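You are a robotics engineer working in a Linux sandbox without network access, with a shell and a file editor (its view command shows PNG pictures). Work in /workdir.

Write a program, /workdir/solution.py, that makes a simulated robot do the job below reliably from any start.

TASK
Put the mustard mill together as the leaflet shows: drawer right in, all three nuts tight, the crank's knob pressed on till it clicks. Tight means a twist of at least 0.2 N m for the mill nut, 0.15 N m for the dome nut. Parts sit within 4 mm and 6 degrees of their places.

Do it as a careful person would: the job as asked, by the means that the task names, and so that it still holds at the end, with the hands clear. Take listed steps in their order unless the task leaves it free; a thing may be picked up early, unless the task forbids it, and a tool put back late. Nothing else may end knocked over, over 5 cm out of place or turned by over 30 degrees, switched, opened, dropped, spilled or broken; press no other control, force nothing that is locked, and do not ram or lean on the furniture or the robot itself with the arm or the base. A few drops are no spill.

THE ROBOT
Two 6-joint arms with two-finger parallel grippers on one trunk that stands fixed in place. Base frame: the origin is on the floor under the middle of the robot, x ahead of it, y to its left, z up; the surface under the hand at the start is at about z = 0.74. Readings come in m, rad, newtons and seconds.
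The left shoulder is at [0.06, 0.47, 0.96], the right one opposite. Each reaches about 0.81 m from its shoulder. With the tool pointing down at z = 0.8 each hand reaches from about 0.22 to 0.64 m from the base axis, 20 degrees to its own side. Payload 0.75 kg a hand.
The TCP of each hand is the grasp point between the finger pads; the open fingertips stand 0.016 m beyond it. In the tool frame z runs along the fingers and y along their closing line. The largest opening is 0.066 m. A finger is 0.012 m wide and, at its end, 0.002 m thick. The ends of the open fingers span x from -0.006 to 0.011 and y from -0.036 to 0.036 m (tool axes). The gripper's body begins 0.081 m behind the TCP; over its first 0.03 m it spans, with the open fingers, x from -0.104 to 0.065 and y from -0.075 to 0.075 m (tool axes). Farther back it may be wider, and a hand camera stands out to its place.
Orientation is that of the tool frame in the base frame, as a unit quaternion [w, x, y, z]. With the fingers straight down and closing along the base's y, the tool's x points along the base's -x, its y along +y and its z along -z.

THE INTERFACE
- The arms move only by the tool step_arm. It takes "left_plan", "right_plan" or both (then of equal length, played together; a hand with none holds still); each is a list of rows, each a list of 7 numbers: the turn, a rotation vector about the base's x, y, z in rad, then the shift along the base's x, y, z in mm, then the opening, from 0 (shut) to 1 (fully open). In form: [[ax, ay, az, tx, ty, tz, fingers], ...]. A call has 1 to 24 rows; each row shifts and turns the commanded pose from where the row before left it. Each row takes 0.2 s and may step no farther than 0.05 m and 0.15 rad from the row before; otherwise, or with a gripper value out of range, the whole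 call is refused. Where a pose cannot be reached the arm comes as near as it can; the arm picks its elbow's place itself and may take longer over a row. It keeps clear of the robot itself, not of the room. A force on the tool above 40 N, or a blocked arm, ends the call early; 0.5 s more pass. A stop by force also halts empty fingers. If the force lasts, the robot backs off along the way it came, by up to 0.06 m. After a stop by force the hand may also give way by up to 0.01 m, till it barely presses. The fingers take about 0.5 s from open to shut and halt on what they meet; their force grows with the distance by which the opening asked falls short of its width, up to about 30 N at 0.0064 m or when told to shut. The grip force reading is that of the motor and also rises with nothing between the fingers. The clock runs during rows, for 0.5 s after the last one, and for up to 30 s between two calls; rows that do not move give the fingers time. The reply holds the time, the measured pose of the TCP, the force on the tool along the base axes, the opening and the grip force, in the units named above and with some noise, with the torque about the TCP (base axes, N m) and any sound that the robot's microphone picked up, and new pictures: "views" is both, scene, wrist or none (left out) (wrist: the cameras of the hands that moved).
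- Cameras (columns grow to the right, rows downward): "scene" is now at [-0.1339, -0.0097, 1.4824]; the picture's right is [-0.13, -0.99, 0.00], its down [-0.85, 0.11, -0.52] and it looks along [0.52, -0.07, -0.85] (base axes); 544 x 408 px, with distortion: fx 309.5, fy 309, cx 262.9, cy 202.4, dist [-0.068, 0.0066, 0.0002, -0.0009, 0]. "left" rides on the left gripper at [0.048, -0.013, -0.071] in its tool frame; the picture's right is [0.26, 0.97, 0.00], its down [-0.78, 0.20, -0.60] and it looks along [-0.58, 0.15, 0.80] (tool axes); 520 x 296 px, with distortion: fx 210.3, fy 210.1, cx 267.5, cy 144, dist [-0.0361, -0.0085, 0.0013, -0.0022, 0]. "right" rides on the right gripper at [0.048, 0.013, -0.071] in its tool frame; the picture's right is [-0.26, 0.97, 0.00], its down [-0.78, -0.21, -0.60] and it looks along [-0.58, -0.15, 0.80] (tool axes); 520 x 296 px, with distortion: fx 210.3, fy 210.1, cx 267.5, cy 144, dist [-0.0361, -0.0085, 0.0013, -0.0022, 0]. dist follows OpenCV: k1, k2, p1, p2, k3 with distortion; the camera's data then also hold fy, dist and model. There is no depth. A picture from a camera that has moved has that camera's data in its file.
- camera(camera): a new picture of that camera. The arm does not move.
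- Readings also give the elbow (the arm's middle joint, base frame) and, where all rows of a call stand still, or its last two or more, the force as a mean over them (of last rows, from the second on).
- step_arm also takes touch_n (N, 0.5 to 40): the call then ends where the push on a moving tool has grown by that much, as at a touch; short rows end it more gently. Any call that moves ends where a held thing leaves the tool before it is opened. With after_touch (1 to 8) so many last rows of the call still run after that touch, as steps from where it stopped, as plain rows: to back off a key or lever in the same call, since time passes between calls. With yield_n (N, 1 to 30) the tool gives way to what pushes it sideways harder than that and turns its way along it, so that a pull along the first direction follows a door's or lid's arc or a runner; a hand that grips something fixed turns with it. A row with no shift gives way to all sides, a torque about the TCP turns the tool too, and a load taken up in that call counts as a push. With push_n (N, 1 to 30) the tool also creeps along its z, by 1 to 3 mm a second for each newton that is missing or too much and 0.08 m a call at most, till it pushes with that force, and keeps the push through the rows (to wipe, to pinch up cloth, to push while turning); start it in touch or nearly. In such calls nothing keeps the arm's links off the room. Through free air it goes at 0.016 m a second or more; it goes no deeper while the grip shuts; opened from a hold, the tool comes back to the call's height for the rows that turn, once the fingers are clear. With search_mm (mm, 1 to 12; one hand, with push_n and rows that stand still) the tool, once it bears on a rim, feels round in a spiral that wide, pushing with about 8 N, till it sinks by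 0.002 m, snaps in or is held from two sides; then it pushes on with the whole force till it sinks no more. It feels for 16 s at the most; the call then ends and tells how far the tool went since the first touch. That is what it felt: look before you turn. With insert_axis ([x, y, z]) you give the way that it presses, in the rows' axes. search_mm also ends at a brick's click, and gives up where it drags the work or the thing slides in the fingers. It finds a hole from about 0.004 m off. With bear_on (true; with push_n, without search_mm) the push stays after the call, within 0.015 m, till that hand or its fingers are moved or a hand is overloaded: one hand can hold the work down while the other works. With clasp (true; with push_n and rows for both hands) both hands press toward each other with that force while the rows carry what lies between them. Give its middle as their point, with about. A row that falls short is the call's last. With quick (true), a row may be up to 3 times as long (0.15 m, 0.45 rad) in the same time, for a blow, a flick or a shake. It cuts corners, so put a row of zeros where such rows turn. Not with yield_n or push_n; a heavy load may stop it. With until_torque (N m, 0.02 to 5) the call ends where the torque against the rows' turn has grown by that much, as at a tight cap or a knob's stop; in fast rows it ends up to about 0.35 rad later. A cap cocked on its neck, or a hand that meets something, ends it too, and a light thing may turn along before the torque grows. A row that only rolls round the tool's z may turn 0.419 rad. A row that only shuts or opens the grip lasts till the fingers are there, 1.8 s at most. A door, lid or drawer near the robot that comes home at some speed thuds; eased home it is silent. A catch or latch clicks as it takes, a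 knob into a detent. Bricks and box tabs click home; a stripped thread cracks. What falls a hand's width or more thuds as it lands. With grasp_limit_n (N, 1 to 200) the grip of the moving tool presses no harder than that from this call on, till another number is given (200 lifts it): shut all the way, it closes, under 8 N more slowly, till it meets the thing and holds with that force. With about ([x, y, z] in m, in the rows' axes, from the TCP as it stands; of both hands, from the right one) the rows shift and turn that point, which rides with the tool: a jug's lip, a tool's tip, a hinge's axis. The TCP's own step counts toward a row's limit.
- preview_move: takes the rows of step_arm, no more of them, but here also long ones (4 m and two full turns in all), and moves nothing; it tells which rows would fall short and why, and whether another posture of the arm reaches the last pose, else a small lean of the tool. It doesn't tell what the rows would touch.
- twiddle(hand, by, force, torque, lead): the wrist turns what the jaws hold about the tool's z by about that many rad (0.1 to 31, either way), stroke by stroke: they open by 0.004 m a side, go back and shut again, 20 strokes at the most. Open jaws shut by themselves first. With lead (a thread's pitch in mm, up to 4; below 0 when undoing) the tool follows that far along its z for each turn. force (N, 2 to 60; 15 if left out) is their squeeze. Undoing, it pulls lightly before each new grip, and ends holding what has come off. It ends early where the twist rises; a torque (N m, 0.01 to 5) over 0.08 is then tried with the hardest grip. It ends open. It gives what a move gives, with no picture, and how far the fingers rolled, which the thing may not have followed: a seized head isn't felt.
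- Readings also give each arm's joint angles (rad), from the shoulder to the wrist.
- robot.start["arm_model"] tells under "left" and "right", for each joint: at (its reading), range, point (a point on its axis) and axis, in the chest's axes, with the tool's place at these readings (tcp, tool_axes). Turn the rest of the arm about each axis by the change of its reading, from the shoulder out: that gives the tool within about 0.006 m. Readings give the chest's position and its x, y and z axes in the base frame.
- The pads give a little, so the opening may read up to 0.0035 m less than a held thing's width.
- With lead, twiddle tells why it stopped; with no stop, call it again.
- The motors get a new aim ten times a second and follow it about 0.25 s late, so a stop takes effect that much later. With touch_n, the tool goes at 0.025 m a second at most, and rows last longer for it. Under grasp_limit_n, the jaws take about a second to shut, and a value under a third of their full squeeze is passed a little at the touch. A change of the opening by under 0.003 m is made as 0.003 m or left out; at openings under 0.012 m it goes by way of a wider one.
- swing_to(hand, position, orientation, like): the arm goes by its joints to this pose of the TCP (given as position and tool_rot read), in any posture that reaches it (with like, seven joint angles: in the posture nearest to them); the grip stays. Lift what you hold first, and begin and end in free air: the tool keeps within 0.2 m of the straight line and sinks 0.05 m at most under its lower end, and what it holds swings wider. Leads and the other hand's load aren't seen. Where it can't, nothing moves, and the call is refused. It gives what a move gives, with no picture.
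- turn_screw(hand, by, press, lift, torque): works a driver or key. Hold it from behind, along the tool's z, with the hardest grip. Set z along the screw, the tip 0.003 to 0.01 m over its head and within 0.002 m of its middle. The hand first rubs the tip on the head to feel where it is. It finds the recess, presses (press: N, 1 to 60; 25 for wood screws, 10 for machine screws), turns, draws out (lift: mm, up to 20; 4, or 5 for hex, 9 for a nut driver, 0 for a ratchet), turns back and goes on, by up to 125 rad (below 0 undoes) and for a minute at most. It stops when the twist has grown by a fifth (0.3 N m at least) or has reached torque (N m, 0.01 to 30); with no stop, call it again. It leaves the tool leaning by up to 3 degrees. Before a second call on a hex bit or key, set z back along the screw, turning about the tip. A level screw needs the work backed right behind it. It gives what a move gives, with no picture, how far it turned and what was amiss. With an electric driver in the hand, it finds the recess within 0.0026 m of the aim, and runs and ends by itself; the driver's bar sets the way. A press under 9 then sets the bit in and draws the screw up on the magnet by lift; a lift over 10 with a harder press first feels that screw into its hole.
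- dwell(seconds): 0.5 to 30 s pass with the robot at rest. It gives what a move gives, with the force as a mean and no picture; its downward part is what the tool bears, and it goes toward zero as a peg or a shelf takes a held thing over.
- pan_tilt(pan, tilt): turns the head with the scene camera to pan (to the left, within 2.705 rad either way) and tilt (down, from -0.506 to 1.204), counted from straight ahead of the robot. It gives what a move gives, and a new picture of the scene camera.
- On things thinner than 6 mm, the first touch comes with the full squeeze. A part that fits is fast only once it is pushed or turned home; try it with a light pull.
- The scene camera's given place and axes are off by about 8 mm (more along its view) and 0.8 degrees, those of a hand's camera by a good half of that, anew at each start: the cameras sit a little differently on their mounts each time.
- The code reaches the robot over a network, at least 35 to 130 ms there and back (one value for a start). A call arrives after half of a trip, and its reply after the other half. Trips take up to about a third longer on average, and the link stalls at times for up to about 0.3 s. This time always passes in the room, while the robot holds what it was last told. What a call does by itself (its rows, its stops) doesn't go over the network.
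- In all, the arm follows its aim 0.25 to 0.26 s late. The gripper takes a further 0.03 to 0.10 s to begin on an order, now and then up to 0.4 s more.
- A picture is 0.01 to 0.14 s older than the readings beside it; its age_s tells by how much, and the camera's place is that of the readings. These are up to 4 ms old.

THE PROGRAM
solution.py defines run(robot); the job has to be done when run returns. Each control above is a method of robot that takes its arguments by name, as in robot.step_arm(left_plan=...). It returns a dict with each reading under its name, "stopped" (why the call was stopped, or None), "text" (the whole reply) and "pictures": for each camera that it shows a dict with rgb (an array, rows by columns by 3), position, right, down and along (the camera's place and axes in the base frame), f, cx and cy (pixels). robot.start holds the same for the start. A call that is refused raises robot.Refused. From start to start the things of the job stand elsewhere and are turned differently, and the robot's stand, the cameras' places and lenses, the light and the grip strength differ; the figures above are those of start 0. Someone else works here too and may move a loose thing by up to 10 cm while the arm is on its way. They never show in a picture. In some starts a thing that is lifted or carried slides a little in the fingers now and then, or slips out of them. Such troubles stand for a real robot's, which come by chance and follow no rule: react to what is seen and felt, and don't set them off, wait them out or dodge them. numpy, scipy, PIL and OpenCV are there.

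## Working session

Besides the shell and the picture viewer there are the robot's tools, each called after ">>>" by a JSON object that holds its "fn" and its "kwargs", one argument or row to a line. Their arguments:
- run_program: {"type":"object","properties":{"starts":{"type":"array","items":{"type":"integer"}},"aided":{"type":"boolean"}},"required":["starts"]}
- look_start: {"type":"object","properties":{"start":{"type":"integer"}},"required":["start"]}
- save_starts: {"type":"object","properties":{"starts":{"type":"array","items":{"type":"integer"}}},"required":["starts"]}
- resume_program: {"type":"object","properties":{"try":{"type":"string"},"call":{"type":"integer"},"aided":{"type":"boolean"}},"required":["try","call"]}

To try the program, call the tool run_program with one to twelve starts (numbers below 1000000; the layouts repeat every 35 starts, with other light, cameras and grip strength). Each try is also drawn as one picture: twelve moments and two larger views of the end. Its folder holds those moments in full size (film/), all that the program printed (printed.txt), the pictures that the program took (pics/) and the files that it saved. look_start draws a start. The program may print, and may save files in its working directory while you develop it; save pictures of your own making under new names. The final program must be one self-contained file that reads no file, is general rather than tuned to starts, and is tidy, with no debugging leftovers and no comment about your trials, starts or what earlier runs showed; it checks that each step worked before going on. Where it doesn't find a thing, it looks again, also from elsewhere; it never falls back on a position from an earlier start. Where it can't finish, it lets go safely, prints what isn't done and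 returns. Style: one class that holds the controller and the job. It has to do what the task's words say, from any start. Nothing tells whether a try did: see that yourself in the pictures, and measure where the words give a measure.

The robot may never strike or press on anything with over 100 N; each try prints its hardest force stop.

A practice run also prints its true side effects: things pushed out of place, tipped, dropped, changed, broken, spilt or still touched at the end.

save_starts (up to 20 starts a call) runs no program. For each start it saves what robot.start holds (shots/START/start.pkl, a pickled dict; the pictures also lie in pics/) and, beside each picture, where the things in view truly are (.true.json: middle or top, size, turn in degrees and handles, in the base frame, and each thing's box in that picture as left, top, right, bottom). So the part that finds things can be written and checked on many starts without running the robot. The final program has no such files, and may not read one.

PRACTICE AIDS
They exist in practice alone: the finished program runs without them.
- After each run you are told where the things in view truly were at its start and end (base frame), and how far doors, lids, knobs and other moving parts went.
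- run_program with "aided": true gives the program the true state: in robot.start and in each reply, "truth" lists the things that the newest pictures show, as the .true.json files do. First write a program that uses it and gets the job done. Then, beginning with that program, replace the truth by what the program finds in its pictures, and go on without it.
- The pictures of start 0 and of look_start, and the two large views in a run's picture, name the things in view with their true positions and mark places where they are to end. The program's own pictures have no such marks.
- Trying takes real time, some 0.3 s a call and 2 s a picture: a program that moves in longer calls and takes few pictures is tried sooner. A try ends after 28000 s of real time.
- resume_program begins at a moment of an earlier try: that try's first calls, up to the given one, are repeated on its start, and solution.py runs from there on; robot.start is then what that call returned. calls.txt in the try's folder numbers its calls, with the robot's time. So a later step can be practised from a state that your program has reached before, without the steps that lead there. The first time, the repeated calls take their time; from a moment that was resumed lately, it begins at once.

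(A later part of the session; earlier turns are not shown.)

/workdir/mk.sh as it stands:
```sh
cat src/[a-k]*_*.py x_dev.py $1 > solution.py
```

```bash
cd /workdir && cat src/e_belief.py src/f_motion.py
```

```text
# ---------------------------------------------------------------- the controller and the job

SLACK = doubt_of(np.eye(4), 0.25, 0.7)
GRIPPED, SLIPPED = doubt_of(pose(PAD), (0.6, 0.8, 0.8), (0.7, 0.25, 0.7)), doubt_of(pose(PAD), (1.5, 7, 2), (4, 0.5, 4))
MILL_ON_BOARD = join(MILL, outline(rectangle(*BOARD), 0, spacing=8))
STANDOFF, OPEN_TO_TAKE, OPEN_TO_LEAVE = 50, 18, 8
# taken is the hold as it lies on the part at the pick, hold the same on the twin that goes to the seat
Carry = namedtuple('Carry', 'hand taken hold seat cost')


def kind_of(name):
    return KINDS[name.rstrip(' 12')]


def raised(m, by):
    return pose(by * Z) @ m


def backed(tool, by):
    return tool @ pose(-by * Z)


class MillAssembler:
    """Keeps one belief about arms, cameras and parts in the mill's frame, and does the job by it."""

    def __init__(self, robot):
        self.robot, self.readings = robot, dict(robot.start)
        self.parents, self.poses, self.slots, self.doubt = {}, {}, {}, np.zeros((0, 0))
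        self.parts, self.fitted, self.arms, self.leaflet = set(), [], {}, NOTHING
        self.believe('mill', None, np.eye(4), 0)
        self.believe('base', None, np.eye(4), 0)
        for hand in HANDS:
            joints = self.read_joints(hand)
            self.arms[hand] = SimpleNamespace(joints=joints, offsets=np.zeros(6), aim=tool_at(joints), opening=WIDEST, load=None,
                                              sides=np.zeros(6), trim=np.zeros(6), drag=np.ones(6))
            mount = inverse(pose(SHOULDERS[hand]) @ tool_at(joints)) @ picture_of(robot.start['pictures'][hand]).given
            self.believe(hand + ' shoulder', 'base', pose(SHOULDERS[hand]), doubt_of(np.eye(4), 0.3, 3))
            self.believe(hand + ' joints', hand + ' shoulder', tool_at(joints), np.diag(np.radians([1, 0.7, 0.9, 2.5, 1.5, 2.5]) ** 2))
            self.believe(hand, hand + ' joints', np.eye(4), SLACK)
            self.believe(hand + ' camera', hand, mount, doubt_of(np.eye(4), (0.3, 0.5, 0.5), (3, 3, 7)))

    # ------------------------------------------------------------ the belief: a tree of poses with one covariance

    def believe(self, name, parent, m, doubt):
        """Sets a pose in its parent's frame anew, with a doubt that is unrelated to the others."""
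        if name not in self.slots:
            self.slots[name] = slice(len(self.doubt), len(self.doubt) + 6)
            self.doubt = np.pad(self.doubt, (0, 6))
        slot = self.slots[name]
        self.doubt[slot] = self.doubt[:, slot] = 0
        self.doubt[slot, slot] = doubt
        self.parents[name], self.poses[name] = parent, m

    def loosen(self, name, doubt):
        self.doubt[self.slots[name], self.slots[name]] += doubt

    def where(self, name):
        return np.eye(4) if name is None else self.where(self.parents[name]) @ self.poses[name]

    def slopes(self, name):
        """How a pose in the mill's frame moves with each entry of the belief."""
        if name is None:
            return np.zeros((6, len(self.doubt)))
        slopes = self.slopes(self.parents[name])
        if name.endswith(' joints'):
            arm = self.arms[name.split()[0]]
            own = adjoint(self.where(self.parents[name])) @ joint_motions(joint_frames(arm.joints + arm.offsets))
        else:
            own = adjoint(self.where(name))
        slopes[:, self.slots[name]] += own
        return slopes

    def correct(self, change):
        for name, slot in self.slots.items():
            if name.endswith(' joints'):
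                arm = self.arms[name.split()[0]]
                arm.offsets += change[slot]
                self.poses[name] = tool_at(arm.joints + arm.offsets)
            else:
                self.poses[name] = self.poses[name] @ pose_of(change[slot])

    def read_joints(self, hand):
        w, x, y, z = self.readings[hand + '_tool_rot']
        tool = pose(np.array(self.readings[hand + '_position']) * 1000 - SHOULDERS[hand], Rotation.from_quat([x, y, z, w]).as_matrix())
        angles = np.delete(self.readings[hand + '_joint angles'], 2) * SENSE[hand]
        joints = joints_for(tool, angles)
        return angles if joints is None else joints

    def width(self, hand):
        return self.readings[hand + '_gripper_width'] * 1000

    def call(self, control, **arguments):
        """Calls a control and takes in its readings. What no calibration explains fades as a hand moves on."""
        reply = getattr(self.robot, control)(**arguments)
        self.readings.update(reply)
        for hand, arm in self.arms.items():
            arm.joints = self.read_joints(hand)
            tool, slot = tool_at(arm.joints + arm.offsets), self.slots[hand]
            kept = np.exp(-np.dot(apart(tool, self.poses[hand + ' joints']), (1, 3)) / 200)
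            self.poses[hand + ' joints'], self.poses[hand] = tool, pose_of(kept * motion_of(self.poses[hand]))
            self.doubt[slot] *= kept
            self.doubt[:, slot] *= kept
            self.loosen(hand, (1 - kept ** 2) * SLACK)
        return reply

    # ------------------------------------------------------------ looking

    def snap(self, camera):
        return picture_of(self.call('camera', camera=camera)['pictures'][camera])

    def scenery(self, camera, but):
        """The solids that may hide or back a thing, in the camera's frame."""
        shapes = [moved(bare(kind_of(name).shape), self.where(name)) for name in sorted(self.parts - {but})]
        shapes += [moved(GROUND, pose(-3 * Z)), bare(FIXTURES), bare(self.leaflet)] + [bare(MILL)] * (but != 'mill')
        if camera in HANDS and camera != but:
            shapes.append(moved(bare(fingers(self.width(camera), grow=0.7)), self.where(camera)))
        return [moved(join(*shapes), inverse(self.where(camera + ' camera')))]

    def measure(self, camera, picture, name):
        """Fits the mill, a part or a hand's fingers to the picture; gives the fit and the change that it asks of the belief."""
        shape = MILL_ON_BOARD if name == 'mill' else fingers(self.width(name), BLACK) if name in HANDS else kind_of(name).shape
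        to_camera = inverse(self.where(camera + ' camera'))
        expected = to_camera @ self.where(name)
        slopes = adjoint(to_camera) @ (self.slopes(name) - self.slopes(camera + ' camera'))
        middle = kind_of(name).middle if name in self.parts else TOP * Z * (name == 'mill')
        doubt = slopes @ self.doubt @ slopes.T + doubt_of(expected @ pose(middle), 0.12, 0.2)
        found = fit(picture, shape, expected, doubt, self.scenery(camera, name))
        gain = np.linalg.solve(doubt, slopes @ self.doubt).T
        return found, gain @ motion_of(found.view @ inverse(expected)), gain @ (doubt - found.doubt) @ gain.T

    def observe(self, camera, picture, name):
        """Corrects the belief by where the picture shows the thing; tells whether it does show it."""
        found, change, learned = self.measure(camera, picture, name)
        if found.match < 0.45 or found.count < 12:
            return False
        self.correct(change)
        self.doubt -= (learned + learned.T) / 2
        return True

    def look(self, hand, *names):
        """Takes a picture and measures what the hand holds, the mill and the things named; gives those that were seen."""
        picture, load = self.snap(hand), self.arms[hand].load
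        if load:
            carry = adjoint(inverse(self.poses[load]))
            self.loosen(load, 0.1 * carry @ GRIPPED @ carry.T)
            steady, kept = self.measure(hand, picture, load)[0].match, self.doubt.copy()
            self.believe(load, hand, self.poses[load], carry @ SLIPPED @ carry.T)
            if self.measure(hand, picture, load)[0].match < steady + 0.1:
                self.doubt = kept
        return {name for name in (load or hand, 'mill', *names) if self.observe(hand, picture, name)}

    # ------------------------------------------------------------ moving

    def joints_to(self, hand, tool, near=PARKED):
        """The joint readings at which the tool truly has this pose."""
        joints = joints_for(inverse(self.where(hand + ' shoulder')) @ tool @ inverse(self.poses[hand]), near)
        return None if joints is None else joints - self.arms[hand].offsets

    def take_command(self, hand):
        """Makes the arm's aim known, by sending it to where it is."""
        self.arms[hand].aim = tool_at(self.arms[hand].joints)
        self.call('swing_to', hand=hand, position=self.readings[hand + '_position'],
                  orientation=self.readings[hand + '_tool_rot'], like=self.readings[hand + '_joint angles'])

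    def send(self, hand, aims, **options):
        arm, rows = self.arms[hand], []
        for aim in aims:
            rows.append([*vector_of(aim[:3, :3] @ arm.aim[:3, :3].T), *(aim[:3, 3] - arm.aim[:3, 3]), arm.opening / WIDEST])
            arm.aim = aim
        for part in np.array_split(np.array(rows), -(-len(rows) // 24)):
            stopped = self.call('step_arm', **{hand + '_plan': part.tolist()}, **options)['stopped']
            if stopped:
                arm.aim = tool_at(arm.joints)
                raise RuntimeError(f'the {hand} arm was stopped: {stopped}')

    def drive(self, hand, path, free=True, force=(0, 0, 0)):
        """Leads the joints along a path, aiming each beyond it by what it sags and sticks, and by what the force takes.

        Slight turns of the aim are left out, as the wrist follows them roughly. A move in free air teaches the rest of the lag.
        """
        arm, aims = self.arms[hand], [self.arms[hand].aim]
        last, sides = arm.joints.copy(), arm.sides.copy()
        for joints in path:
            frames = joint_frames(joints)
            wanted = joints + joint_torques(frames, frames[-1][:3, 3], force) / STIFFNESS
            moving = np.abs(wanted - last) > LEAST_TURN
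            arm.sides[moving], last[moving] = np.sign(wanted - last)[moving], wanted[moving]
            sag, band = joint_play(frames)
            aims.append(tool_at(wanted - sag + arm.sides * band * arm.drag + arm.trim))
            if apart(*aims[-2:])[1] < 0.4:
                aims[-1][:3, :3] = aims[-2][:3, :3]
        self.send(hand, aims[1:])
        if free:
            miss = np.clip(path[-1] - arm.joints, -0.008, 0.008)
            arm.drag = np.clip(arm.drag + 0.1 * miss * (arm.sides - sides) / 2 / band, 0.4, 1.8)
            trim = joints_for(arm.aim, arm.joints) - arm.joints + sag - arm.sides * band * arm.drag
            arm.trim = np.clip(trim, -0.025, 0.025)

    def follow(self, hand, tools, **options):
        path = [self.arms[hand].joints]
        for tool in tools:
            path.append(self.joints_to(hand, tool, path[-1]))
            if path[-1] is None:
                raise RuntimeError(f'the {hand} arm is out of reach')
        self.drive(hand, path[1:], **options)

    def tip(self, hand):
        """The point of the tool's frame that has to be exact: the foot of what it holds, or else the pads' middle."""
        load = self.arms[hand].load
        return self.poses[load][:3, 3] if load else PAD

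    def slide(self, hand, tool, pace=8.0, leeway=0.7, **options):
        """Moves the tip straight to where this tool pose has it, by about pace a row; turns within the leeway are left out."""
        start = self.where(hand)
        if apart(start, tool)[1] < leeway:
            tool = pose(apply(tool, self.tip(hand)) - apply(start, self.tip(hand))) @ start
        count = int(1.3 * max(apart(start, tool)) / pace) + 1
        self.follow(hand, [between(start, tool, np.sin(np.pi / 2 * (i + 1) / count)) for i in range(count)], **options)

    def steer(self, hand, tool, within=0.5, pace=8.0):
        """Slides to a pose in free air till the tip is there."""
        for _ in range(4):
            self.slide(hand, tool, pace)
            if np.linalg.norm(apply(tool, self.tip(hand)) - apply(self.where(hand), self.tip(hand))) < within:
                return

    def set_opening(self, hand, opening, **options):
        self.arms[hand].opening = float(np.clip(opening, 0, WIDEST))
        self.send(hand, [self.arms[hand].aim], **options)

    def obstacles(self, but=()):
        """The solids and the surface points of all that stands about."""
        names = [name for name in sorted(self.parts) if name not in but and self.parents[name] is None]
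        solids = join(bare(MILL), bare(FIXTURES), bare(self.leaflet), *(moved(bare(kind_of(n).shape), self.poses[n]) for n in names))
        points = [MILL_SKIN, self.leaflet.points] + [apply(self.poses[n], kind_of(n).skin) for n in names]
        return solids, np.concatenate(points)

    def clearance(self, hand, joints, body, obstacles):
        """How far the hand's body and its forearm stay from the ground, and from all else."""
        frames = self.where(hand + ' shoulder') @ np.array(joint_frames(joints + self.arms[hand].offsets))
        tool, (solids, points) = frames[-1] @ self.poses[hand], obstacles
        corners, near = apply(tool, body.points), apply(inverse(tool), points)
        near = near[(np.abs(near - (-20, 0, -55)) < (130, 100, 200)).all(1)]
        return gap(GROUND, corners), min(gap(body, near), gap(solids, corners), gap(FOREARM_SOLID, apply(inverse(frames[3]), points[::3])))

    def route(self, hand, goal):
        """Postures to pass on a clear way to the goal's joints: straight if it can be, else arched, else roundabout."""
        arm, obstacles = self.arms[hand], self.obstacles()
        body = gripper(round(max(arm.opening, self.width(hand))))
        if arm.load:
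            points = apply(self.poses[arm.load], kind_of(arm.load).skin)
            spread = unit(np.array(list(itertools.product((-1, 0, 1), repeat=3))))
            body = join(body, solid(points[np.unique((points @ spread.T).argmax(0))]))
        ends = [min(self.clearance(hand, q, body, obstacles)) for q in (arm.joints, goal)]
        chance, arch = np.random.default_rng(0), np.array([0, -1, 0, 0, 0.5, 0])
        for attempt in range(150):
            height = 0.06 * min(attempt // 2, 8)
            shares = (0.3, 0.7) if attempt % 2 else (0, 1)
            stops = [arm.joints + s * (goal - arm.joints) + height * arch for s in shares]
            if attempt > 17:
                stops = [q + chance.normal(0, (0.2, 0.15, 0.3, 0.2, 0.2, 0.3)) for q in stops]
            path = joint_path([arm.joints, *stops, goal], 12.0)
            wanted = np.minimum(np.minimum(ends[0] - 1.5 + 2 * np.arange(len(path)), ends[1] - 1.5 + 2 * np.arange(len(path))[::-1]), 20)
            if all((LIMITS[:, 0] < q).all() and (q < LIMITS[:, 1]).all() and q[2] > 0.33 for q in stops) and all(
                    min(self.clearance(hand, path[i], body, obstacles)) > wanted[i] for i in chance.permutation(len(path))):
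                return [arm.joints, *stops, goal]
        raise RuntimeError(f'the {hand} arm has no clear way')

    def travel(self, hand, tool=None):
        """Takes the hand on a clear way to a tool pose, or to its parking place."""
        goal = PARKED if tool is None else self.joints_to(hand, tool)
        if goal is None:
            raise RuntimeError(f'the {hand} arm is out of reach')
        self.arms[hand].trim *= 0.5
        self.drive(hand, joint_path(self.route(hand, goal), 28.0, eased=True)[1:])
```

```bash
cd /workdir && cat src/g_handle.py src/x_dev.py e3.py 2>/dev/null || (cat src/g_handle.py x_dev.py e3.py)
```

```text
    # ------------------------------------------------------------ choosing holds

    def burden(self, hand, stations, obstacles, bound=np.inf):
        """How hard it is for the hand to take up these (tool pose, opening); infinite if it can't, or if over the bound."""
        postures = [self.joints_to(hand, tool) for tool, _ in stations]
        cost, rooms = max(map(strain, postures)), np.full(2, np.inf)
        for joints, (_, opening) in zip(postures, stations):
            if cost >= bound or rooms.min() < 1.5:
                return np.inf
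            rooms = np.minimum(rooms, self.clearance(hand, joints, gripper(round(opening)), obstacles))
        return cost + 4 * np.exp((1.5 - rooms) / 3).sum() if rooms.min() >= 1.5 else np.inf

    def easiest(self, hand, options, stations_of, obstacles):
        """Of several tool poses the index of the one whose stations are easiest, and its burden."""
        strains = [strain(self.joints_to(hand, tool)) for tool in options]
        best, least = None, np.inf
        for i in np.argsort(strains):
            if strains[i] < least:
                cost = self.burden(hand, stations_of(options[i]), obstacles, least)
                best, least = (i, cost) if cost < least else (best, least)
        return best, least

    def plan_pick(self, hand, name, hold, lying_at, obstacles):
        """The hold, moved to the twin at which the part is easiest to pick up, and its burden."""
        twins = [twin @ hold.tool for twin in kind_of(name).twins]
        opening = min(hold.width + OPEN_TO_TAKE, WIDEST)
        best, cost = self.easiest(hand, [lying_at @ tool for tool in twins], lambda tool: [
            (backed(tool, back), opening) for back in (0, 15, STANDOFF)] + [(raised(tool, 25), opening)], obstacles)
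        return None if best is None else hold._replace(tool=twins[best]), cost

    def plan_place(self, hand, hold, seats, drop, obstacles):
        """The easiest of the seats for a part so held that comes down to it from drop above, and its burden."""
        opening = min(hold.width + OPEN_TO_LEAVE, WIDEST)
        best, cost = self.easiest(hand, [seat @ hold.tool for seat in seats], lambda tool: [
            (backed(tool, back), opening) for back in (0, 15, 30, STANDOFF)] + [
            (raised(tool, up), hold.width) for up in np.linspace(drop, 0, int(drop / 25) + 1, endpoint=False)], obstacles)
        return None if best is None else seats[best], cost

    def plan_carry(self, name, seats, drop, lying_at=None):
        """The best hand and hold to bring a part to one of the seats, or None."""
        kind_, best = kind_of(name), None
        lying_at = self.where(name) if lying_at is None else lying_at
        obstacles = self.obstacles(but=[name])
        for hand, hold in itertools.product(HANDS, kind_.holds):
            seat, cost = self.plan_place(hand, hold, [s @ twin for s in seats for twin in kind_.twins[:24]], drop, obstacles)
            if seat is None or best and cost + hold.cost >= best.cost:
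                continue
            taken, more = self.plan_pick(hand, name, hold, lying_at, obstacles)
            if taken and (not best or cost + more + hold.cost < best.cost):
                best = Carry(hand, taken, hold, seat, cost + more + hold.cost)
        return best

    # ------------------------------------------------------------ picking and placing

    def pick(self, name, carry):
        """Closes in on the part by sight, grips it and lifts it."""
        hand, arm, hold = carry.hand, self.arms[carry.hand], carry.taken
        arm.opening = min(hold.width + OPEN_TO_TAKE, WIDEST)
        self.travel(hand, backed(self.where(name) @ hold.tool, STANDOFF))
        for back in (22, 0):
            if name not in self.look(hand, name):
                raise RuntimeError(f'the {name} is not where it was')
            if not back:
                self.slide(hand, backed(self.where(name) @ hold.tool, 5))
            self.steer(hand, backed(self.where(name) @ hold.tool, back), 1.5 if back else 0.7)
        self.set_opening(hand, 0)
        if not -4.5 < self.width(hand) - hold.width < 2.5:
            raise RuntimeError(f'the grip missed the {name}')
        slip = inverse(self.where(hand)) @ self.where(name) @ hold.tool
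        slip[1, 3] = 0
        self.believe(name, hand, slip @ inverse(carry.hold.tool), adjoint(carry.hold.tool) @ GRIPPED @ adjoint(carry.hold.tool).T)
        arm.load = name
        self.slide(hand, raised(self.where(hand), 30), free=False)
        if name not in self.look(hand):
            raise RuntimeError(f'the {name} is not in the hand')

    def tool_for(self, hand, part):
        """The tool's pose that gives the held part this pose."""
        return part @ inverse(self.poses[self.arms[hand].load])

    def height_over(self, name, seat):
        return (self.where(name)[:3, 3] - seat[:3, 3]) @ seat[:3, 2]

    def let_go(self, hand):
        """Opens the fingers a little and draws them back; the part stays where it is."""
        arm, name = self.arms[hand], self.arms[hand].load
        self.believe(name, None, self.where(name), doubt_of(pose(kind_of(name).middle), 1.5, 1.2))
        arm.load = None
        self.set_opening(hand, self.width(hand) + OPEN_TO_LEAVE + 1.5)
        self.slide(hand, backed(self.where(hand), STANDOFF), free=False)
def run(robot):
    print(os.getcwd(), os.path.exists('/workdir/dev.py'))
    s = Dev(robot); s.loud = 2
    try:
        s.begin(); s.checkpoint('begin')
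        seat = pose((FRONT, 0, SOLE))
        c = s.fetch('drawer', [pose((-95, 0, 3)) @ seat], 40)
        s.hover(c, 'drawer', lambda: pose((-95, 0, 0)) @ seat, 3)
        for x in (-80, -40, -10, -3, 3):
            s.slide(c.hand, s.tool_for(c.hand, pose((x, 0, 2 if x < -20 else .5)) @ seat), free=x < -20); s.say(x, s.where('drawer')[:3, 3])
        s.leave(c, 'drawer')
        c = s.fetch('ring', [pose(Z * RECESS)], 100)
        s.hover(c, 'ring', lambda: c.seat, 12)
        s.lower(c, 'ring', c.seat, (10, 4, -1))
        s.leave(c, 'ring')
    except Exception: traceback.print_exc(file=__import__('sys').stdout)

    # ------------------------------------------------------------ choosing holds

    def burden(self, hand, stations, obstacles, bound=np.inf):
        """How hard it is for the hand to take up these (tool pose, opening); infinite if it can't, or if over the bound."""
        postures = [self.joints_to(hand, tool) for tool, _ in stations]
        cost, rooms = max(map(strain, postures)), np.full(2, np.inf)
        for joints, (_, opening) in zip(postures, stations):
            if cost >= bound or rooms.min() < 1.5:
                return np.inf
            rooms = np.minimum(rooms, self.clearance(hand, joints, gripper(round(opening)), obstacles))
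        return cost + 4 * np.exp((1.5 - rooms) / 3).sum() if rooms.min() >= 1.5 else np.inf

    def easiest(self, hand, options, stations_of, obstacles):
        """Of several tool poses the index of the one whose stations are easiest, and its burden."""
        strains = [strain(self.joints_to(hand, tool)) for tool in options]
        best, least = None, np.inf
        for i in np.argsort(strains):
            if strains[i] < least:
                cost = self.burden(hand, stations_of(options[i]), obstacles, least)
                best, least = (i, cost) if cost < least else (best, least)
        return best, least

    def plan_pick(self, hand, name, hold, lying_at, obstacles):
        """The hold, moved to the twin at which the part is easiest to pick up, and its burden."""
        twins = [twin @ hold.tool for twin in kind_of(name).twins]
        opening = min(hold.width + OPEN_TO_TAKE, WIDEST)
        best, cost = self.easiest(hand, [lying_at @ tool for tool in twins], lambda tool: [
            (backed(tool, back), opening) for back in (0, 15, STANDOFF)] + [(raised(tool, 25), opening)], obstacles)
        return None if best is None else hold._replace(tool=twins[best]), cost

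    def plan_place(self, hand, hold, seats, drop, obstacles):
        """The easiest of the seats for a part so held that comes down to it from drop above, and its burden."""
        opening = min(hold.width + OPEN_TO_LEAVE, WIDEST)
        best, cost = self.easiest(hand, [seat @ hold.tool for seat in seats], lambda tool: [
            (backed(tool, back), opening) for back in (0, 15, 30, STANDOFF)] + [
            (raised(tool, up), hold.width) for up in np.linspace(drop, 0, int(drop / 25) + 1, endpoint=False)], obstacles)
        return None if best is None else seats[best], cost

    def plan_carry(self, name, seats, drop, lying_at=None):
        """The best hand and hold to bring a part to one of the seats, or None."""
        kind_, best = kind_of(name), None
        lying_at = self.where(name) if lying_at is None else lying_at
        obstacles = self.obstacles(but=[name])
        for hand, hold in itertools.product(HANDS, kind_.holds):
            seat, cost = self.plan_place(hand, hold, [s @ twin for s in seats for twin in kind_.twins[:24]], drop, obstacles)
            if seat is None or best and cost + hold.cost >= best.cost:
                continue
            taken, more = self.plan_pick(hand, name, hold, lying_at, obstacles)
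            if taken and (not best or cost + more + hold.cost < best.cost):
                best = Carry(hand, taken, hold, seat, cost + more + hold.cost)
        return best

    # ------------------------------------------------------------ picking and placing

    def pick(self, name, carry):
        """Closes in on the part by sight, grips it and lifts it."""
        hand, arm, hold = carry.hand, self.arms[carry.hand], carry.taken
        arm.opening = min(hold.width + OPEN_TO_TAKE, WIDEST)
        self.travel(hand, backed(self.where(name) @ hold.tool, STANDOFF))
        for back in (22, 0):
            if name not in self.look(hand, name):
                raise RuntimeError(f'the {name} is not where it was')
            if not back:
                self.slide(hand, backed(self.where(name) @ hold.tool, 5))
            self.steer(hand, backed(self.where(name) @ hold.tool, back), 1.5 if back else 0.7)
        self.set_opening(hand, 0)
        if not -4.5 < self.width(hand) - hold.width < 2.5:
            raise RuntimeError(f'the grip missed the {name}')
        slip = inverse(self.where(hand)) @ self.where(name) @ hold.tool
        slip[1, 3] = 0
        self.believe(name, hand, slip @ inverse(carry.hold.tool), adjoint(carry.hold.tool) @ GRIPPED @ adjoint(carry.hold.tool).T)
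        arm.load = name
        self.slide(hand, raised(self.where(hand), 30), free=False)
        if name not in self.look(hand):
            raise RuntimeError(f'the {name} is not in the hand')

    def tool_for(self, hand, part):
        """The tool's pose that gives the held part this pose."""
        return part @ inverse(self.poses[self.arms[hand].load])

    def height_over(self, name, seat):
        return (self.where(name)[:3, 3] - seat[:3, 3]) @ seat[:3, 2]

    def let_go(self, hand):
        """Opens the fingers a little and draws them back; the part stays where it is."""
        arm, name = self.arms[hand], self.arms[hand].load
        self.believe(name, None, self.where(name), doubt_of(pose(kind_of(name).middle), 1.5, 1.2))
        arm.load = None
        self.set_opening(hand, self.width(hand) + OPEN_TO_LEAVE + 1.5)
        self.slide(hand, backed(self.where(hand), STANDOFF), free=False)


import pickle, time, os, traceback
np.set_printoptions(precision=1, suppress=True, linewidth=200)
TRUTH_NAMES = {'mill drawer': 'drawer', 'grinding ring': 'ring', 'grinding cone': 'cone', 'brass hopper': 'hopper', 'black pillar': 'pillar',
               'mill bridge': 'bridge', 'mill nut': 'mill nut', 'red crank': 'crank', 'dome nut': 'dome nut', 'crank knob': 'knob'}
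class Dev(MillAssembler):
    calls = 0; shots = 0; loud = True
    def say(s, *a):
        print(f'[{s.calls} {s.readings["clock"]:.0f}s]', *a)
    def call(s, control, **k):
        s.calls += 1
        r = super().call(control, **k)
        extra = {key: v for key, v in r.items() if not key.startswith(('left_', 'right_', 'chest', 'head', 'left joints', 'right joints')) and key not in ('clock', 'text', 'pictures', 'truth', 'taken') and v}
        if extra: s.say('REPLY', extra)
        return r
    def snap(s, camera):
        s.shots += 1
        return super().snap(camera)
    def measure(s, camera, picture, name):
        out = super().measure(camera, picture, name); s._found = out[0]
        return out
    def observe(s, camera, picture, name):
        before = inverse(s.where(camera + ' camera')) @ s.where(name)
        around = s.scenery(camera, name)
        shape = MILL_ON_BOARD if name == 'mill' else fingers(s.width(name), BLACK) if name in HANDS else kind_of(name).shape
        ok = super().observe(camera, picture, name); f = s._found
        mid = pose(kind_of(name).middle if name in s.parts else TOP * Z * (name == 'mill'))
        d = apart(before @ mid, f.view @ mid)
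        if f.count: s._line.append(f'{name}{"" if ok else "!"} {f.match:.2f}/{f.count:.0f} {d[0]:.1f}mm {d[1]:.1f}d')
        sm = visible_edges(picture, moved(shape, f.view), around)
        if len(sm.points):
            pl, w = edge_candidates(picture, sm, 2)
            s._dots.append((sm.pixels, (np.minimum(2 * w, 1) * np.exp(-.5 * (pl / .8) ** 2)).max(1)))
        s._pic = picture
        return ok
    _line = []; _dots = []
    def flush(s, camera):
        if s.loud: s.say('look', camera[0], '; '.join(s._line))
        if s._dots:
            pickle.dump((s._pic.rgb.astype(np.uint8), s._dots, '; '.join(s._line)), open(f'fit_{s.calls:04d}.pkl', 'wb'))
        s._line = []; s._dots = []
    def look(s, hand, *names, **k):
        s._line = []; s._dots = []
        seen = super().look(hand, *names, **k); s.flush(hand)
        return seen
    def drive(s, hand, path, **k):
        super().drive(hand, path, **k)
        if s.loud > 1:
            a = s.arms[hand]; e = s.where(hand + ' shoulder')[:3, :3] @ (tool_at(a.joints)[:3, 3] - tool_at(path[-1])[:3, 3])
            s.say('  drive', hand[0], len(path), 'miss', e, 'q', (a.joints - path[-1]) * 1000, 'side', a.sides.astype(int), 'F', np.array(s.readings[hand + '_force']))
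    def checkpoint(s, tag):
        d = {k: v for k, v in s.__dict__.items() if k not in ('robot', '_pic', '_found', '_dots', '_line')}
        d['leaflet'] = tuple(s.leaflet); d['readings'] = {k: v for k, v in s.readings.items() if k != 'pictures'}
        pickle.dump(d, open(f'ck_{tag}.pkl', 'wb')); s.say('CHECKPOINT', tag, 'call', s.calls, 'shots', s.shots, 'cpu', round(time.process_time()))
    @classmethod
    def restore(cls, robot, path):
        s = cls.__new__(cls); s.__dict__.update(pickle.load(open(path, 'rb'))); s.leaflet = Shape(*s.leaflet); s.robot = robot
        s.readings.update(robot.start); s.calls = 0
        return s
    def true(s, name):
        want = [k for k, v in TRUTH_NAMES.items() if v == name.rstrip(' 12')][0]
        c = apply(s.where(name), kind_of(name).middle)
        os_ = [(np.array(o['centre']) * 1000 - s.axis, o) for o in s.readings.get('truth', []) if o['name'] == want]
        if not os_: return None
        p, o = min(os_, key=lambda a: np.linalg.norm(a[0] - c))
        return f'{name}: true {p} yaw {o["yaw"]} tilt {o["tilt"]} | believed {c} tilt {angle_between(s.where(name)[:3, 2], Z):.1f} yaw {heading(s.where(name)[:3, 0]):.0f}'
    def from_truth(s, things):
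        body = [o for o in things if o['name'] == 'mill body'][0]
        s.axis = np.array([body['centre'][0] * 1000 + 28, body['centre'][1] * 1000, 748])
        s.believe('base', None, pose(-s.axis), doubt_of(np.eye(4), 0.2, 2))
        s.guesses = {}
        for o in things:
            c = np.array(o['centre']) * 1000 - s.axis
            if 'leaflet' in o['name']:
                s.leaflet = moved(prism(rectangle(-210, 210, -97, 97), -8, 257, STEEL, spacing=10), pose(c * (1, 1, 0), turn(Z, o['yaw'])))
            if o['name'] not in TRUTH_NAMES: continue
            name = TRUTH_NAMES[o['name']]
            if name in ('pillar', 'mill nut'): name += ' 2' if name + ' 1' in s.parts else ' 1'
            R = turn(Z, o['yaw'] + (90 if name in ('drawer', 'bridge') else 0)); opts = [R]
            if o['tilt'] > 80: opts = [R @ turn(X, 90), R @ turn(X, -90)]
            elif o['tilt']: opts = [R @ turn(a, g * o['tilt']) for a in (Y, X) for g in (-1, 1)]
            mid = kind_of(name).middle
            s.guesses[name] = [pose(c, r) @ pose(-mid) for r in opts]
            s.parts.add(name); s.believe(name, None, s.guesses[name][0], doubt_of(pose(mid), 1.5, 1.5))
    def sort_out(s, name):
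        if len(s.guesses[name]) < 2: return
        mid = kind_of(name).middle; c = apply(s.where(name), mid); hand = 'left' if c[1] > 0 else 'right'
        best = s.guesses[name][0]
        opts = [backed(pose(c, aimed(az, lean)), 70) for az in range(0, 360, 15) for lean in (15, 30)]
        i, cost = s.easiest(hand, opts, lambda t: [(t, 66)], s.obstacles())
        s.arms[hand].opening = WIDEST; s.travel(hand, opts[i]); s.look(hand); p = s._pic; sc = []
        for g in s.guesses[name]:
            s.believe(name, None, g, doubt_of(pose(mid), 1.5, 1.5)); sc.append(s.measure(hand, p, name)[0].match)
        s.say('sort out', name, np.array(sc) * 100)
        s.believe(name, None, s.guesses[name][int(np.argmax(sc))], doubt_of(pose(mid), 1.5, 1.5)); s.look(hand, name)
    def begin(s):
        s.from_truth(s.robot.start['truth'])
        for h in HANDS: s.take_command(h)
        for h in HANDS: s.travel(h)
        for h in HANDS:
            sg = 1 if h == 'left' else -1
            for at, az, lean in (((-120, sg * 120, 190), -sg * 45, 15), ((-130, sg * 40, 130), -sg * 20, 30)):
                if strain(s.joints_to(h, pose(at, aimed(az, lean)))) < 99:
                    s.travel(h, pose(at, aimed(az, lean))); s.look(h)
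            s.travel(h)
    def fetch(s, name, seats, drop):
        t = time.process_time(); c = s.plan_carry(name, seats, drop)
        if c is None: raise RuntimeError('no plan ' + name)
        T = c.seat @ c.hold.tool; P = s.where(name) @ c.taken.tool
        s.say('plan', name, c.hand, f'cost {c.cost:.1f} pick az {heading(P[:3, 2]):.0f} lean {angle_between(P[:3, 2], -Z):.0f} place az {heading(T[:3, 2]):.0f} lean {angle_between(T[:3, 2], -Z):.0f}', f'{time.process_time() - t:.1f}s')
        for h in HANDS:
            if h != c.hand and np.abs(s.arms[h].joints - PARKED).max() > .2: s.travel(h)
        s.pick(name, c)
        s.say('width', s.width(c.hand), 'in hand', motion_of(pose(-PAD) @ s.poses[name] @ c.hold.tool @ pose(PAD)) * (57, 57, 57, 1, 1, 1))
        return c
    def lower(s, c, name, seat, heights, marks=(), free=1):
        for i, h in enumerate(heights):
            s.slide(c.hand, s.tool_for(c.hand, raised(seat, h)), pace=5, free=i < free)
            s.say(f'lower to {h}: off', s.where(name)[:3, 3] - raised(seat, h)[:3, 3], f'tilt {angle_between(s.where(name)[:3, 2], Z):.1f}', 'F', np.array(s.readings[c.hand + '_force']))
    def hover(s, c, name, seat, height, marks=()):
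        s.travel(c.hand, s.tool_for(c.hand, raised(seat(), height + 12)))
        for h in (5, 0):
            s.look(c.hand, *marks); s.steer(c.hand, s.tool_for(c.hand, raised(seat(), height + h)))
        s.look(c.hand, *marks); s.say(s.true(name))
    def leave(s, c, name):
        s.let_go(c.hand); s.look(c.hand, name); s.say(s.true(name)); s.checkpoint(name.replace(' ', ''))
def run(robot):
    print(os.getcwd(), os.path.exists('/workdir/dev.py'))
    s = Dev(robot); s.loud = 2
    try:
        s.begin(); s.checkpoint('begin')
        seat = pose((FRONT, 0, SOLE))
        c = s.fetch('drawer', [pose((-95, 0, 3)) @ seat], 40)
        s.hover(c, 'drawer', lambda: pose((-95, 0, 0)) @ seat, 3)
        for x in (-80, -40, -10, -3, 3):
            s.slide(c.hand, s.tool_for(c.hand, pose((x, 0, 2 if x < -20 else .5)) @ seat), free=x < -20); s.say(x, s.where('drawer')[:3, 3])
        s.leave(c, 'drawer')
        c = s.fetch('ring', [pose(Z * RECESS)], 100)
        s.hover(c, 'ring', lambda: c.seat, 12)
        s.lower(c, 'ring', c.seat, (10, 4, -1))
        s.leave(c, 'ring')
    except Exception: traceback.print_exc(file=__import__('sys').stdout)
```

```bash
cd /workdir && cat fits.py && cat e4.py | head -30 && ls runs | tail -5 && sh mk.sh e3.py
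```

```text
# usage: fits.py run n1 n2 ... [-s scale] [-c cols] [-z x0,y0,x1,y1]
exec(open('/workdir/dev.py').read())
a=sys.argv[1:]; opt={'-s':'1.3','-c':'2','-z':None}
for k in opt:
    if k in a: i=a.index(k); opt[k]=a[i+1]; del a[i:i+2]
raw='-r' in a
if raw: a.remove('-r')
d=sorted(glob.glob(f'/workdir/runs/{a[0]}*'))[0]; ims=[]
for n in a[1:]:
    if ':' in n: r,n=n.split(':'); d=sorted(glob.glob(f'/workdir/runs/{r}*'))[0]
    rgb,dots,label=pickle.load(open(f'{d}/fit_{int(n):04d}.pkl','rb'))
    px=np.concatenate([p for p,f in dots]); f=np.concatenate([f for p,f in dots])
    if raw: px=px[:0]
    crop=None if opt['-z'] is None else tuple(map(int,opt['-z'].split(',')))
    ims.append(draw(Picture(rgb.astype(np.float32),None,None,None),px,s=float(opt['-s']),cols=[(0,255*min(1,2*x),255*min(1,2-2*x)) for x in f],crop=crop,flip=rgb.shape[0]<300,label=n+' '+label))
sheet(ims,int(opt['-c']))
def run(robot):
    s = Dev(robot); s.loud = 0; rng = np.random.default_rng(0)
    s.from_truth(robot.start['truth'])
    for h in HANDS: s.take_command(h); s.travel(h)
    for h in HANDS:
        sg = 1 if h == 'left' else -1; E = []
        for i in range(10):
            T = pose((rng.uniform(-120, -20), sg * rng.uniform(60, 200), rng.uniform(190, 220)), aimed(-sg * rng.uniform(0, 60), rng.uniform(25, 40)))
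            if strain(s.joints_to(h, raised(T, 20))) > 99: continue
            e = []
            def miss(G): e.append(apply(s.where(h), PAD) - apply(G, PAD))
            s.travel(h, raised(T, 22)); miss(raised(T, 22))
            for up in (14, 8, 3, 0): s.slide(h, raised(T, up), pace=5); miss(raised(T, up))
            for k in range(2):
                T = pose((*rng.normal(0, 1, 2), 0)) @ T
                for up in (7, 3, 0): s.slide(h, raised(T, up), pace=5); miss(raised(T, up))
            E.append(e); print(np.hypot(*np.array(e).T[:2]), s.arms[h].drag)
        E = np.array(E); print(h, 'lateral rms', np.sqrt((E[..., :2] ** 2).sum(2).mean(0)), 'z rms', np.sqrt((E[..., 2] ** 2).mean(0)))
        s.travel(h)
013_start4
014_start4
015_start4
016_start4
017_start7
```

View /workdir/start0/pics/000_scene.png

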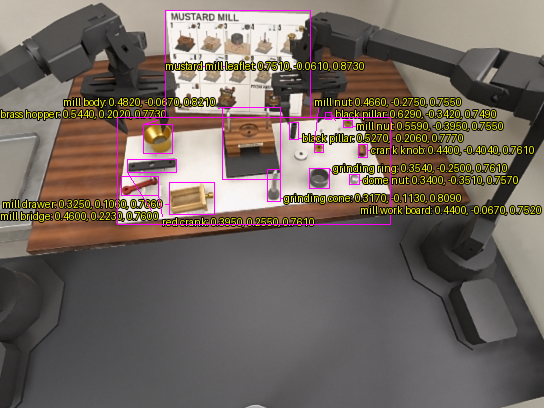

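>>> {"fn": "run_program", "kwargs": {
  "starts": [4,7],
  "aided": true
}}

```text
start 4: the program ran to its end; ended at 105 s after 62 calls; force stops 0; side effects: none; picture: runs/018_start4/film.png
truly, at the start (base frame, m): mill drawer middle [0.414, 0.133, 0.766], turned -90.0 degrees; grinding ring middle [0.376, -0.18, 0.761], turned -64.0 degrees; grinding cone middle [0.371, -0.066, 0.809], turned -7.0 degrees; brass hopper middle [0.599, 0.148, 0.773], turned -94.0 degrees; black pillar middle [0.616, -0.249, 0.777], turned -176.0 degrees; black pillar middle [0.6, -0.172, 0.777], turned -165.0 degrees; mill bridge middle [0.51, 0.273, 0.76], turned -90.0 degrees; red crank middle [0.36, 0.263, 0.761], turned -117.0 degrees; mill nut middle [0.51, -0.252, 0.755], turned -90.0 degrees; mill nut middle [0.542, -0.369, 0.755], turned -83.0 degrees; dome nut middle [0.459, -0.244, 0.757], turned -10.0 degrees; crank knob middle [0.373, -0.282, 0.761], turned -84.0 degrees; mill work board middle [0.49, -0.017, 0.752], turned -90.0 degrees; mill body middle [0.532, -0.017, 0.821], turned -90.0 degrees
truly, at the end (base frame, m): mill drawer middle [0.536, -0.018, 0.778], turned -90.0 degrees; grinding ring middle [0.397, -0.182, 0.761], turned -68.0 degrees; grinding cone middle [0.447, -0.066, 0.767], turned -88.0 degrees; brass hopper middle [0.599, 0.148, 0.773], turned -94.0 degrees; black pillar middle [0.616, -0.249, 0.777], turned -176.0 degrees; black pillar middle [0.6, -0.172, 0.777], turned -165.0 degrees; mill bridge middle [0.51, 0.273, 0.76], turned -90.0 degrees; red crank middle [0.36, 0.263, 0.761], turned -117.0 degrees; mill nut middle [0.51, -0.252, 0.755], turned -90.0 degrees; mill nut middle [0.542, -0.369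, 0.755], turned -83.0 degrees; dome nut middle [0.459, -0.244, 0.757], turned -10.0 degrees; crank knob middle [0.373, -0.283, 0.761], turned -84.0 degrees; mill work board middle [0.49, -0.017, 0.752], turned -90.0 degrees; mill body middle [0.532, -0.017, 0.821], turned -90.0 degrees; mustard mill leaflet middle [0.802, -0.038, 0.873], turned -88.0 degrees
48 79s] plan ring right cost 3.8 pick az 26 lean 50 place az 15 lean 50 0.2s
[50 88s]   drive l 33 miss [-0.   0.2  1. ] q [-3.1 -0.1 -3.2  4.7  2.4 -2.9] side [ 1 -1  1 -1  1  1] F [ 6.5 -3.2  4.4]
[52 94s]   drive r 26 miss [ 1.8 -1.2  1. ] q [-1.9 -1.6 -1.8 14.8 -1.8 -9.9] side [ 1  1  1  1 -1 -1] F [2.6 1.6 2.7]
[53 94s] look r right 0.90/145 0.1mm 0.1d; mill 0.70/222 2.1mm 0.2d; ring 0.73/192 3.1mm 0.1d
[54 96s]   drive r 5 miss [-2.1 -1.5 -2.5] q [ 2.2  4.2  5.1 -1.2 -2.   3.3] side [-1  1 -1 -1 -1  1] F [-4.3 -3.4  5.6]
[55 97s]   drive r 1 miss [ 0.3 -0.4  1.1] q [ -4.8  -5.1   1.9 -10.6   5.6   6.8] side [-1 -1 -1  1  1 -1] F [-2.6 -1.4 -6.3]
[56 97s] look r right 0.92/145 0.1mm 0.1d; mill 0.70/200 1.4mm 0.2d; ring 0.72/221 0.4mm 0.4d
[57 98s]   drive r 3 miss [-0.6  1.   0.3] q [ 5.   1.6  0.1  4.6 -7.  -1. ] side [-1  1 -1 -1 -1  1] F [-5.  -4.1  5.9]
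[58 99s]   drive r 1 miss [-0.3  0.2  0.1] q [ 0.5 -1.5 -0.4  2.4  4.  -6.4] side [-1  1 -1 -1 -1  1] F [-4.8 -3.7  5.7]
[60 102s]   drive r 5 miss [ 0.4 -0.5 -2.9] q [-3.3  6.4 -5.4  4.1 10.6  3.2] side [-1 -1  1  1  1 -1] F [  4.3   6.5 -10.3]
[61 102s] look r ring 0.70/206 0.2mm 0.9d; mill 0.72/160 0.5mm 0.1d
[61 102s] width 53.6 in hand [ 0.2  0.8 -0.1  0.  -0.  -0.2]
[62 105s] REPLY {'stopped': 'stopped in row 5 (right hand): the held thing left the tool; the commanded pose is now the measured one', 'stopped in row 5 (right hand)': 'the held thing left the tool; the commanded pose is now the measured one'}
Traceback (most recent call last):
  File "solution.py", line 1224, in run
    s.hover(c, 'ring', lambda: c.seat, 12)
    ~~~~~~~^^^^^^^^^^^^^^^^^^^^^^^^^^^^^^^
  File "solution.py", line 1206, in hover
    s.travel(c.hand, s.tool_for(c.hand, raised(seat(), height + 12)))
    ~~~~~~~~^^^^^^^^^^^^^^^^^^^^^^^^^^^^^^^^^^^^^^^^^^^^^^^^^^^^^^^^^
  File "solution.py", line 993, in travel
    self.drive(hand, joint_path(self.route(hand, goal), 28.0, eased=True)[1:])
    ~~~~~~~~~~^^^^^^^^^^^^^^^^^^^^^^^^^^^^^^^^^^^^^^^^^^^^^^^^^^^^^^^^^^^^^^^^
  File "solution.py", line 1132, in drive
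    super().drive(hand, path, **k)
    ~~~~~~~~~~~~~^^^^^^^^^^^^^^^^^
  File "solution.py", line 910, in drive
    self.send(hand, aims[1:])
    ~~~~~~~~~^^^^^^^^^^^^^^^^
  File "solution.py", line 892, in send
    raise RuntimeError(f'the {hand} arm was stopped: {stopped}')
RuntimeError: the right arm was stopped: stopped in row 5 (right hand): the held thing left the tool; the commanded pose is now the measured one

start 7: the program ran to its end; ended at 46 s after 18 calls; force stops 0; side effects: none; picture: runs/018_start7/film.png
truly, at the start (base frame, m): mill drawer middle [0.371, 0.156, 0.766], turned 102.0 degrees; grinding ring middle [0.337, 0.015, 0.761], turned -114.0 degrees; grinding cone middle [0.499, -0.156, 0.809], turned -124.0 degrees; brass hopper middle [0.544, 0.16, 0.773], turned 115.0 degrees; black pillar middle [0.569, -0.169, 0.777], turned 162.0 degrees; black pillar middle [0.593, -0.279, 0.777], turned -25.0 degrees; mill bridge middle [0.46, 0.273, 0.76], turned -90.0 degrees; red crank middle [0.351, 0.325, 0.761], turned 33.0 degrees; mill nut middle [0.484, -0.257, 0.755], turned 169.0 degrees; mill nut middle [0.467, -0.365, 0.755], turned 131.0 degrees; dome nut middle [0.296, -0.227, 0.757], turned 114.0 degrees; crank knob middle [0.437, -0.305, 0.761], turned 6.0 degrees; mill work board middle [0.44, -0.017, 0.752], turned -90.0 degrees; mill body middle [0.482, -0.017, 0.821], turned -90.0 degrees; mustard mill leaflet middle [0.748, -0.011, 0.873], turned -83.0 degrees
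truly, at the end (base frame, m): mill drawer middle [0.429, 0.139, 0.766], turned 101.0 degrees; grinding ring middle [0.337, 0.015, 0.761], turned -114.0 degrees; grinding cone middle [0.499, -0.156, 0.809], turned -124.0 degrees; brass hopper middle [0.544, 0.16, 0.773], turned 115.0 degrees; black pillar middle [0.569, -0.169, 0.777], turned 162.0 degrees; black pillar middle [0.593, -0.279, 0.777], turned -25.0 degrees; mill bridge middle [0.46, 0.273, 0.76], turned -90.0 degrees; red crank middle [0.351, 0.325, 0.761], turned 33.0 degrees; mill nut middle [0.484, -0.257, 0.755], turned 169.0 degrees; mill nut middle [0.467, -0.365, 0.755], turned 131.0 degrees; dome nut middle [0.296, -0.227, 0.757], turned 114.0 degrees; crank knob middle [0.437, -0.305, 0.761], turned 6.0 degrees; mill work board middle [0.44, -0.017, 0.752], turned -90.0 degrees; mill body middle [0.482, -0.017, 0.821], turned -90.0 degrees; mustard mill leaflet middle [0.748, -0.011, 0.873], turned -83.0 degrees
/workdir/runs/018_start7 True
[3 6s]   drive l 17 miss [-0.   0.6  0. ] q [ 2.7  0.7 -0.6 -0.2  1.  -1.4] side [ 1 -1  1  0 -1  1] F [ 6.1 -1.9  5.2]
[4 11s]   drive r 23 miss [ 0.9 -0.5  0.3] q [-0.8  1.1 -1.3 -1.6 -2.8 -2.9] side [-1 -1  1 -1 -1 -1] F [4.4 1.6 5. ]
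[5 16s]   drive l 22 miss [1.2 0.6 0.7] q [ 1.5 -2.1  1.6  3.4 -4.  -9. ] side [-1  1 -1  1 -1 -1] F [-7.1  8.  -0.1]
[6 16s] look l left 0.90/150 3.8mm 0.2d; mill 0.74/371 6.6mm 3.2d
[7 19s]   drive l 9 miss [1.  0.1 1.5] q [ 1.9 -0.6 -4.7 -4.   4.6  8.4] side [-1  1 -1  1 -1 -1] F [-3.1  8.8  1.3]
[8 19s] look l left 0.89/150 0.1mm 0.1d; mill 0.73/388 1.3mm 0.5d
[10 26s]   drive l 29 miss [-0.4 -0.4 -0.4] q [-6.5  3.1 -1.7  5.7  5.7 -8.2] side [ 1 -1  1 -1  1  1] F [ 5.5 -1.8  5. ]
[11 31s]   drive r 20 miss [ 1.5 -0.5  1.2] q [-1.8  0.1 -4.4 -3.7  3.2 11.8] side [ 1  1 -1 -1 -1  1] F [-6.2 -8.8  0.1]
[12 31s] look r right 0.87/151 10.8mm 0.4d; mill 0.73/391 11.4mm 3.6d
[13 34s]   drive r 10 miss [ 0.  -0.  -1.5] q [-0.4  3.4 -1.1  1.8  0.  -3.1] side [ 1  1 -1 -1 -1  1] F [-5.1 -9.5  2.2]
[14 34s] look r right 0.92/151 0.1mm 0.0d; mill 0.78/398 4.1mm 0.3d
[16 41s]   drive r 27 miss [-0.5  0.4  0.4] q [ 4.  -2.1  0.1 -2.7  1.   1.8] side [-1 -1  1  1  1 -1] F [5.  2.1 4.4]
[16 41s] CHECKPOINT begin call 16 shots 4 cpu 2
[16 41s] plan drawer left cost 4.5 pick az 0 lean 0 place az 0 lean 0 0.0s
[17 46s]   drive l 22 miss [1.4 0.9 0.7] q [ 1.7 -4.6  5.9  6.  -9.4  0.5] side [-1  1 -1  1 -1 -1] F [-6.5  8.6  2.1]
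[18 46s] look l left 0.85/150 0.1mm 0.1d; mill 0.89/38 1.7mm 0.2d; drawer! 0.11/320 1.5mm 2.2d
Traceback (most recent call last):
  File "solution.py", line 1218, in run
    c = s.fetch('drawer', [pose((-95, 0, 3)) @ seat], 40)
  File "solution.py", line 1198, in fetch
    s.pick(name, c)
    ~~~~~~^^^^^^^^^
  File "solution.py", line 1056, in pick
    raise RuntimeError(f'the {name} is not where it was')
RuntimeError: the drawer is not where it was
```

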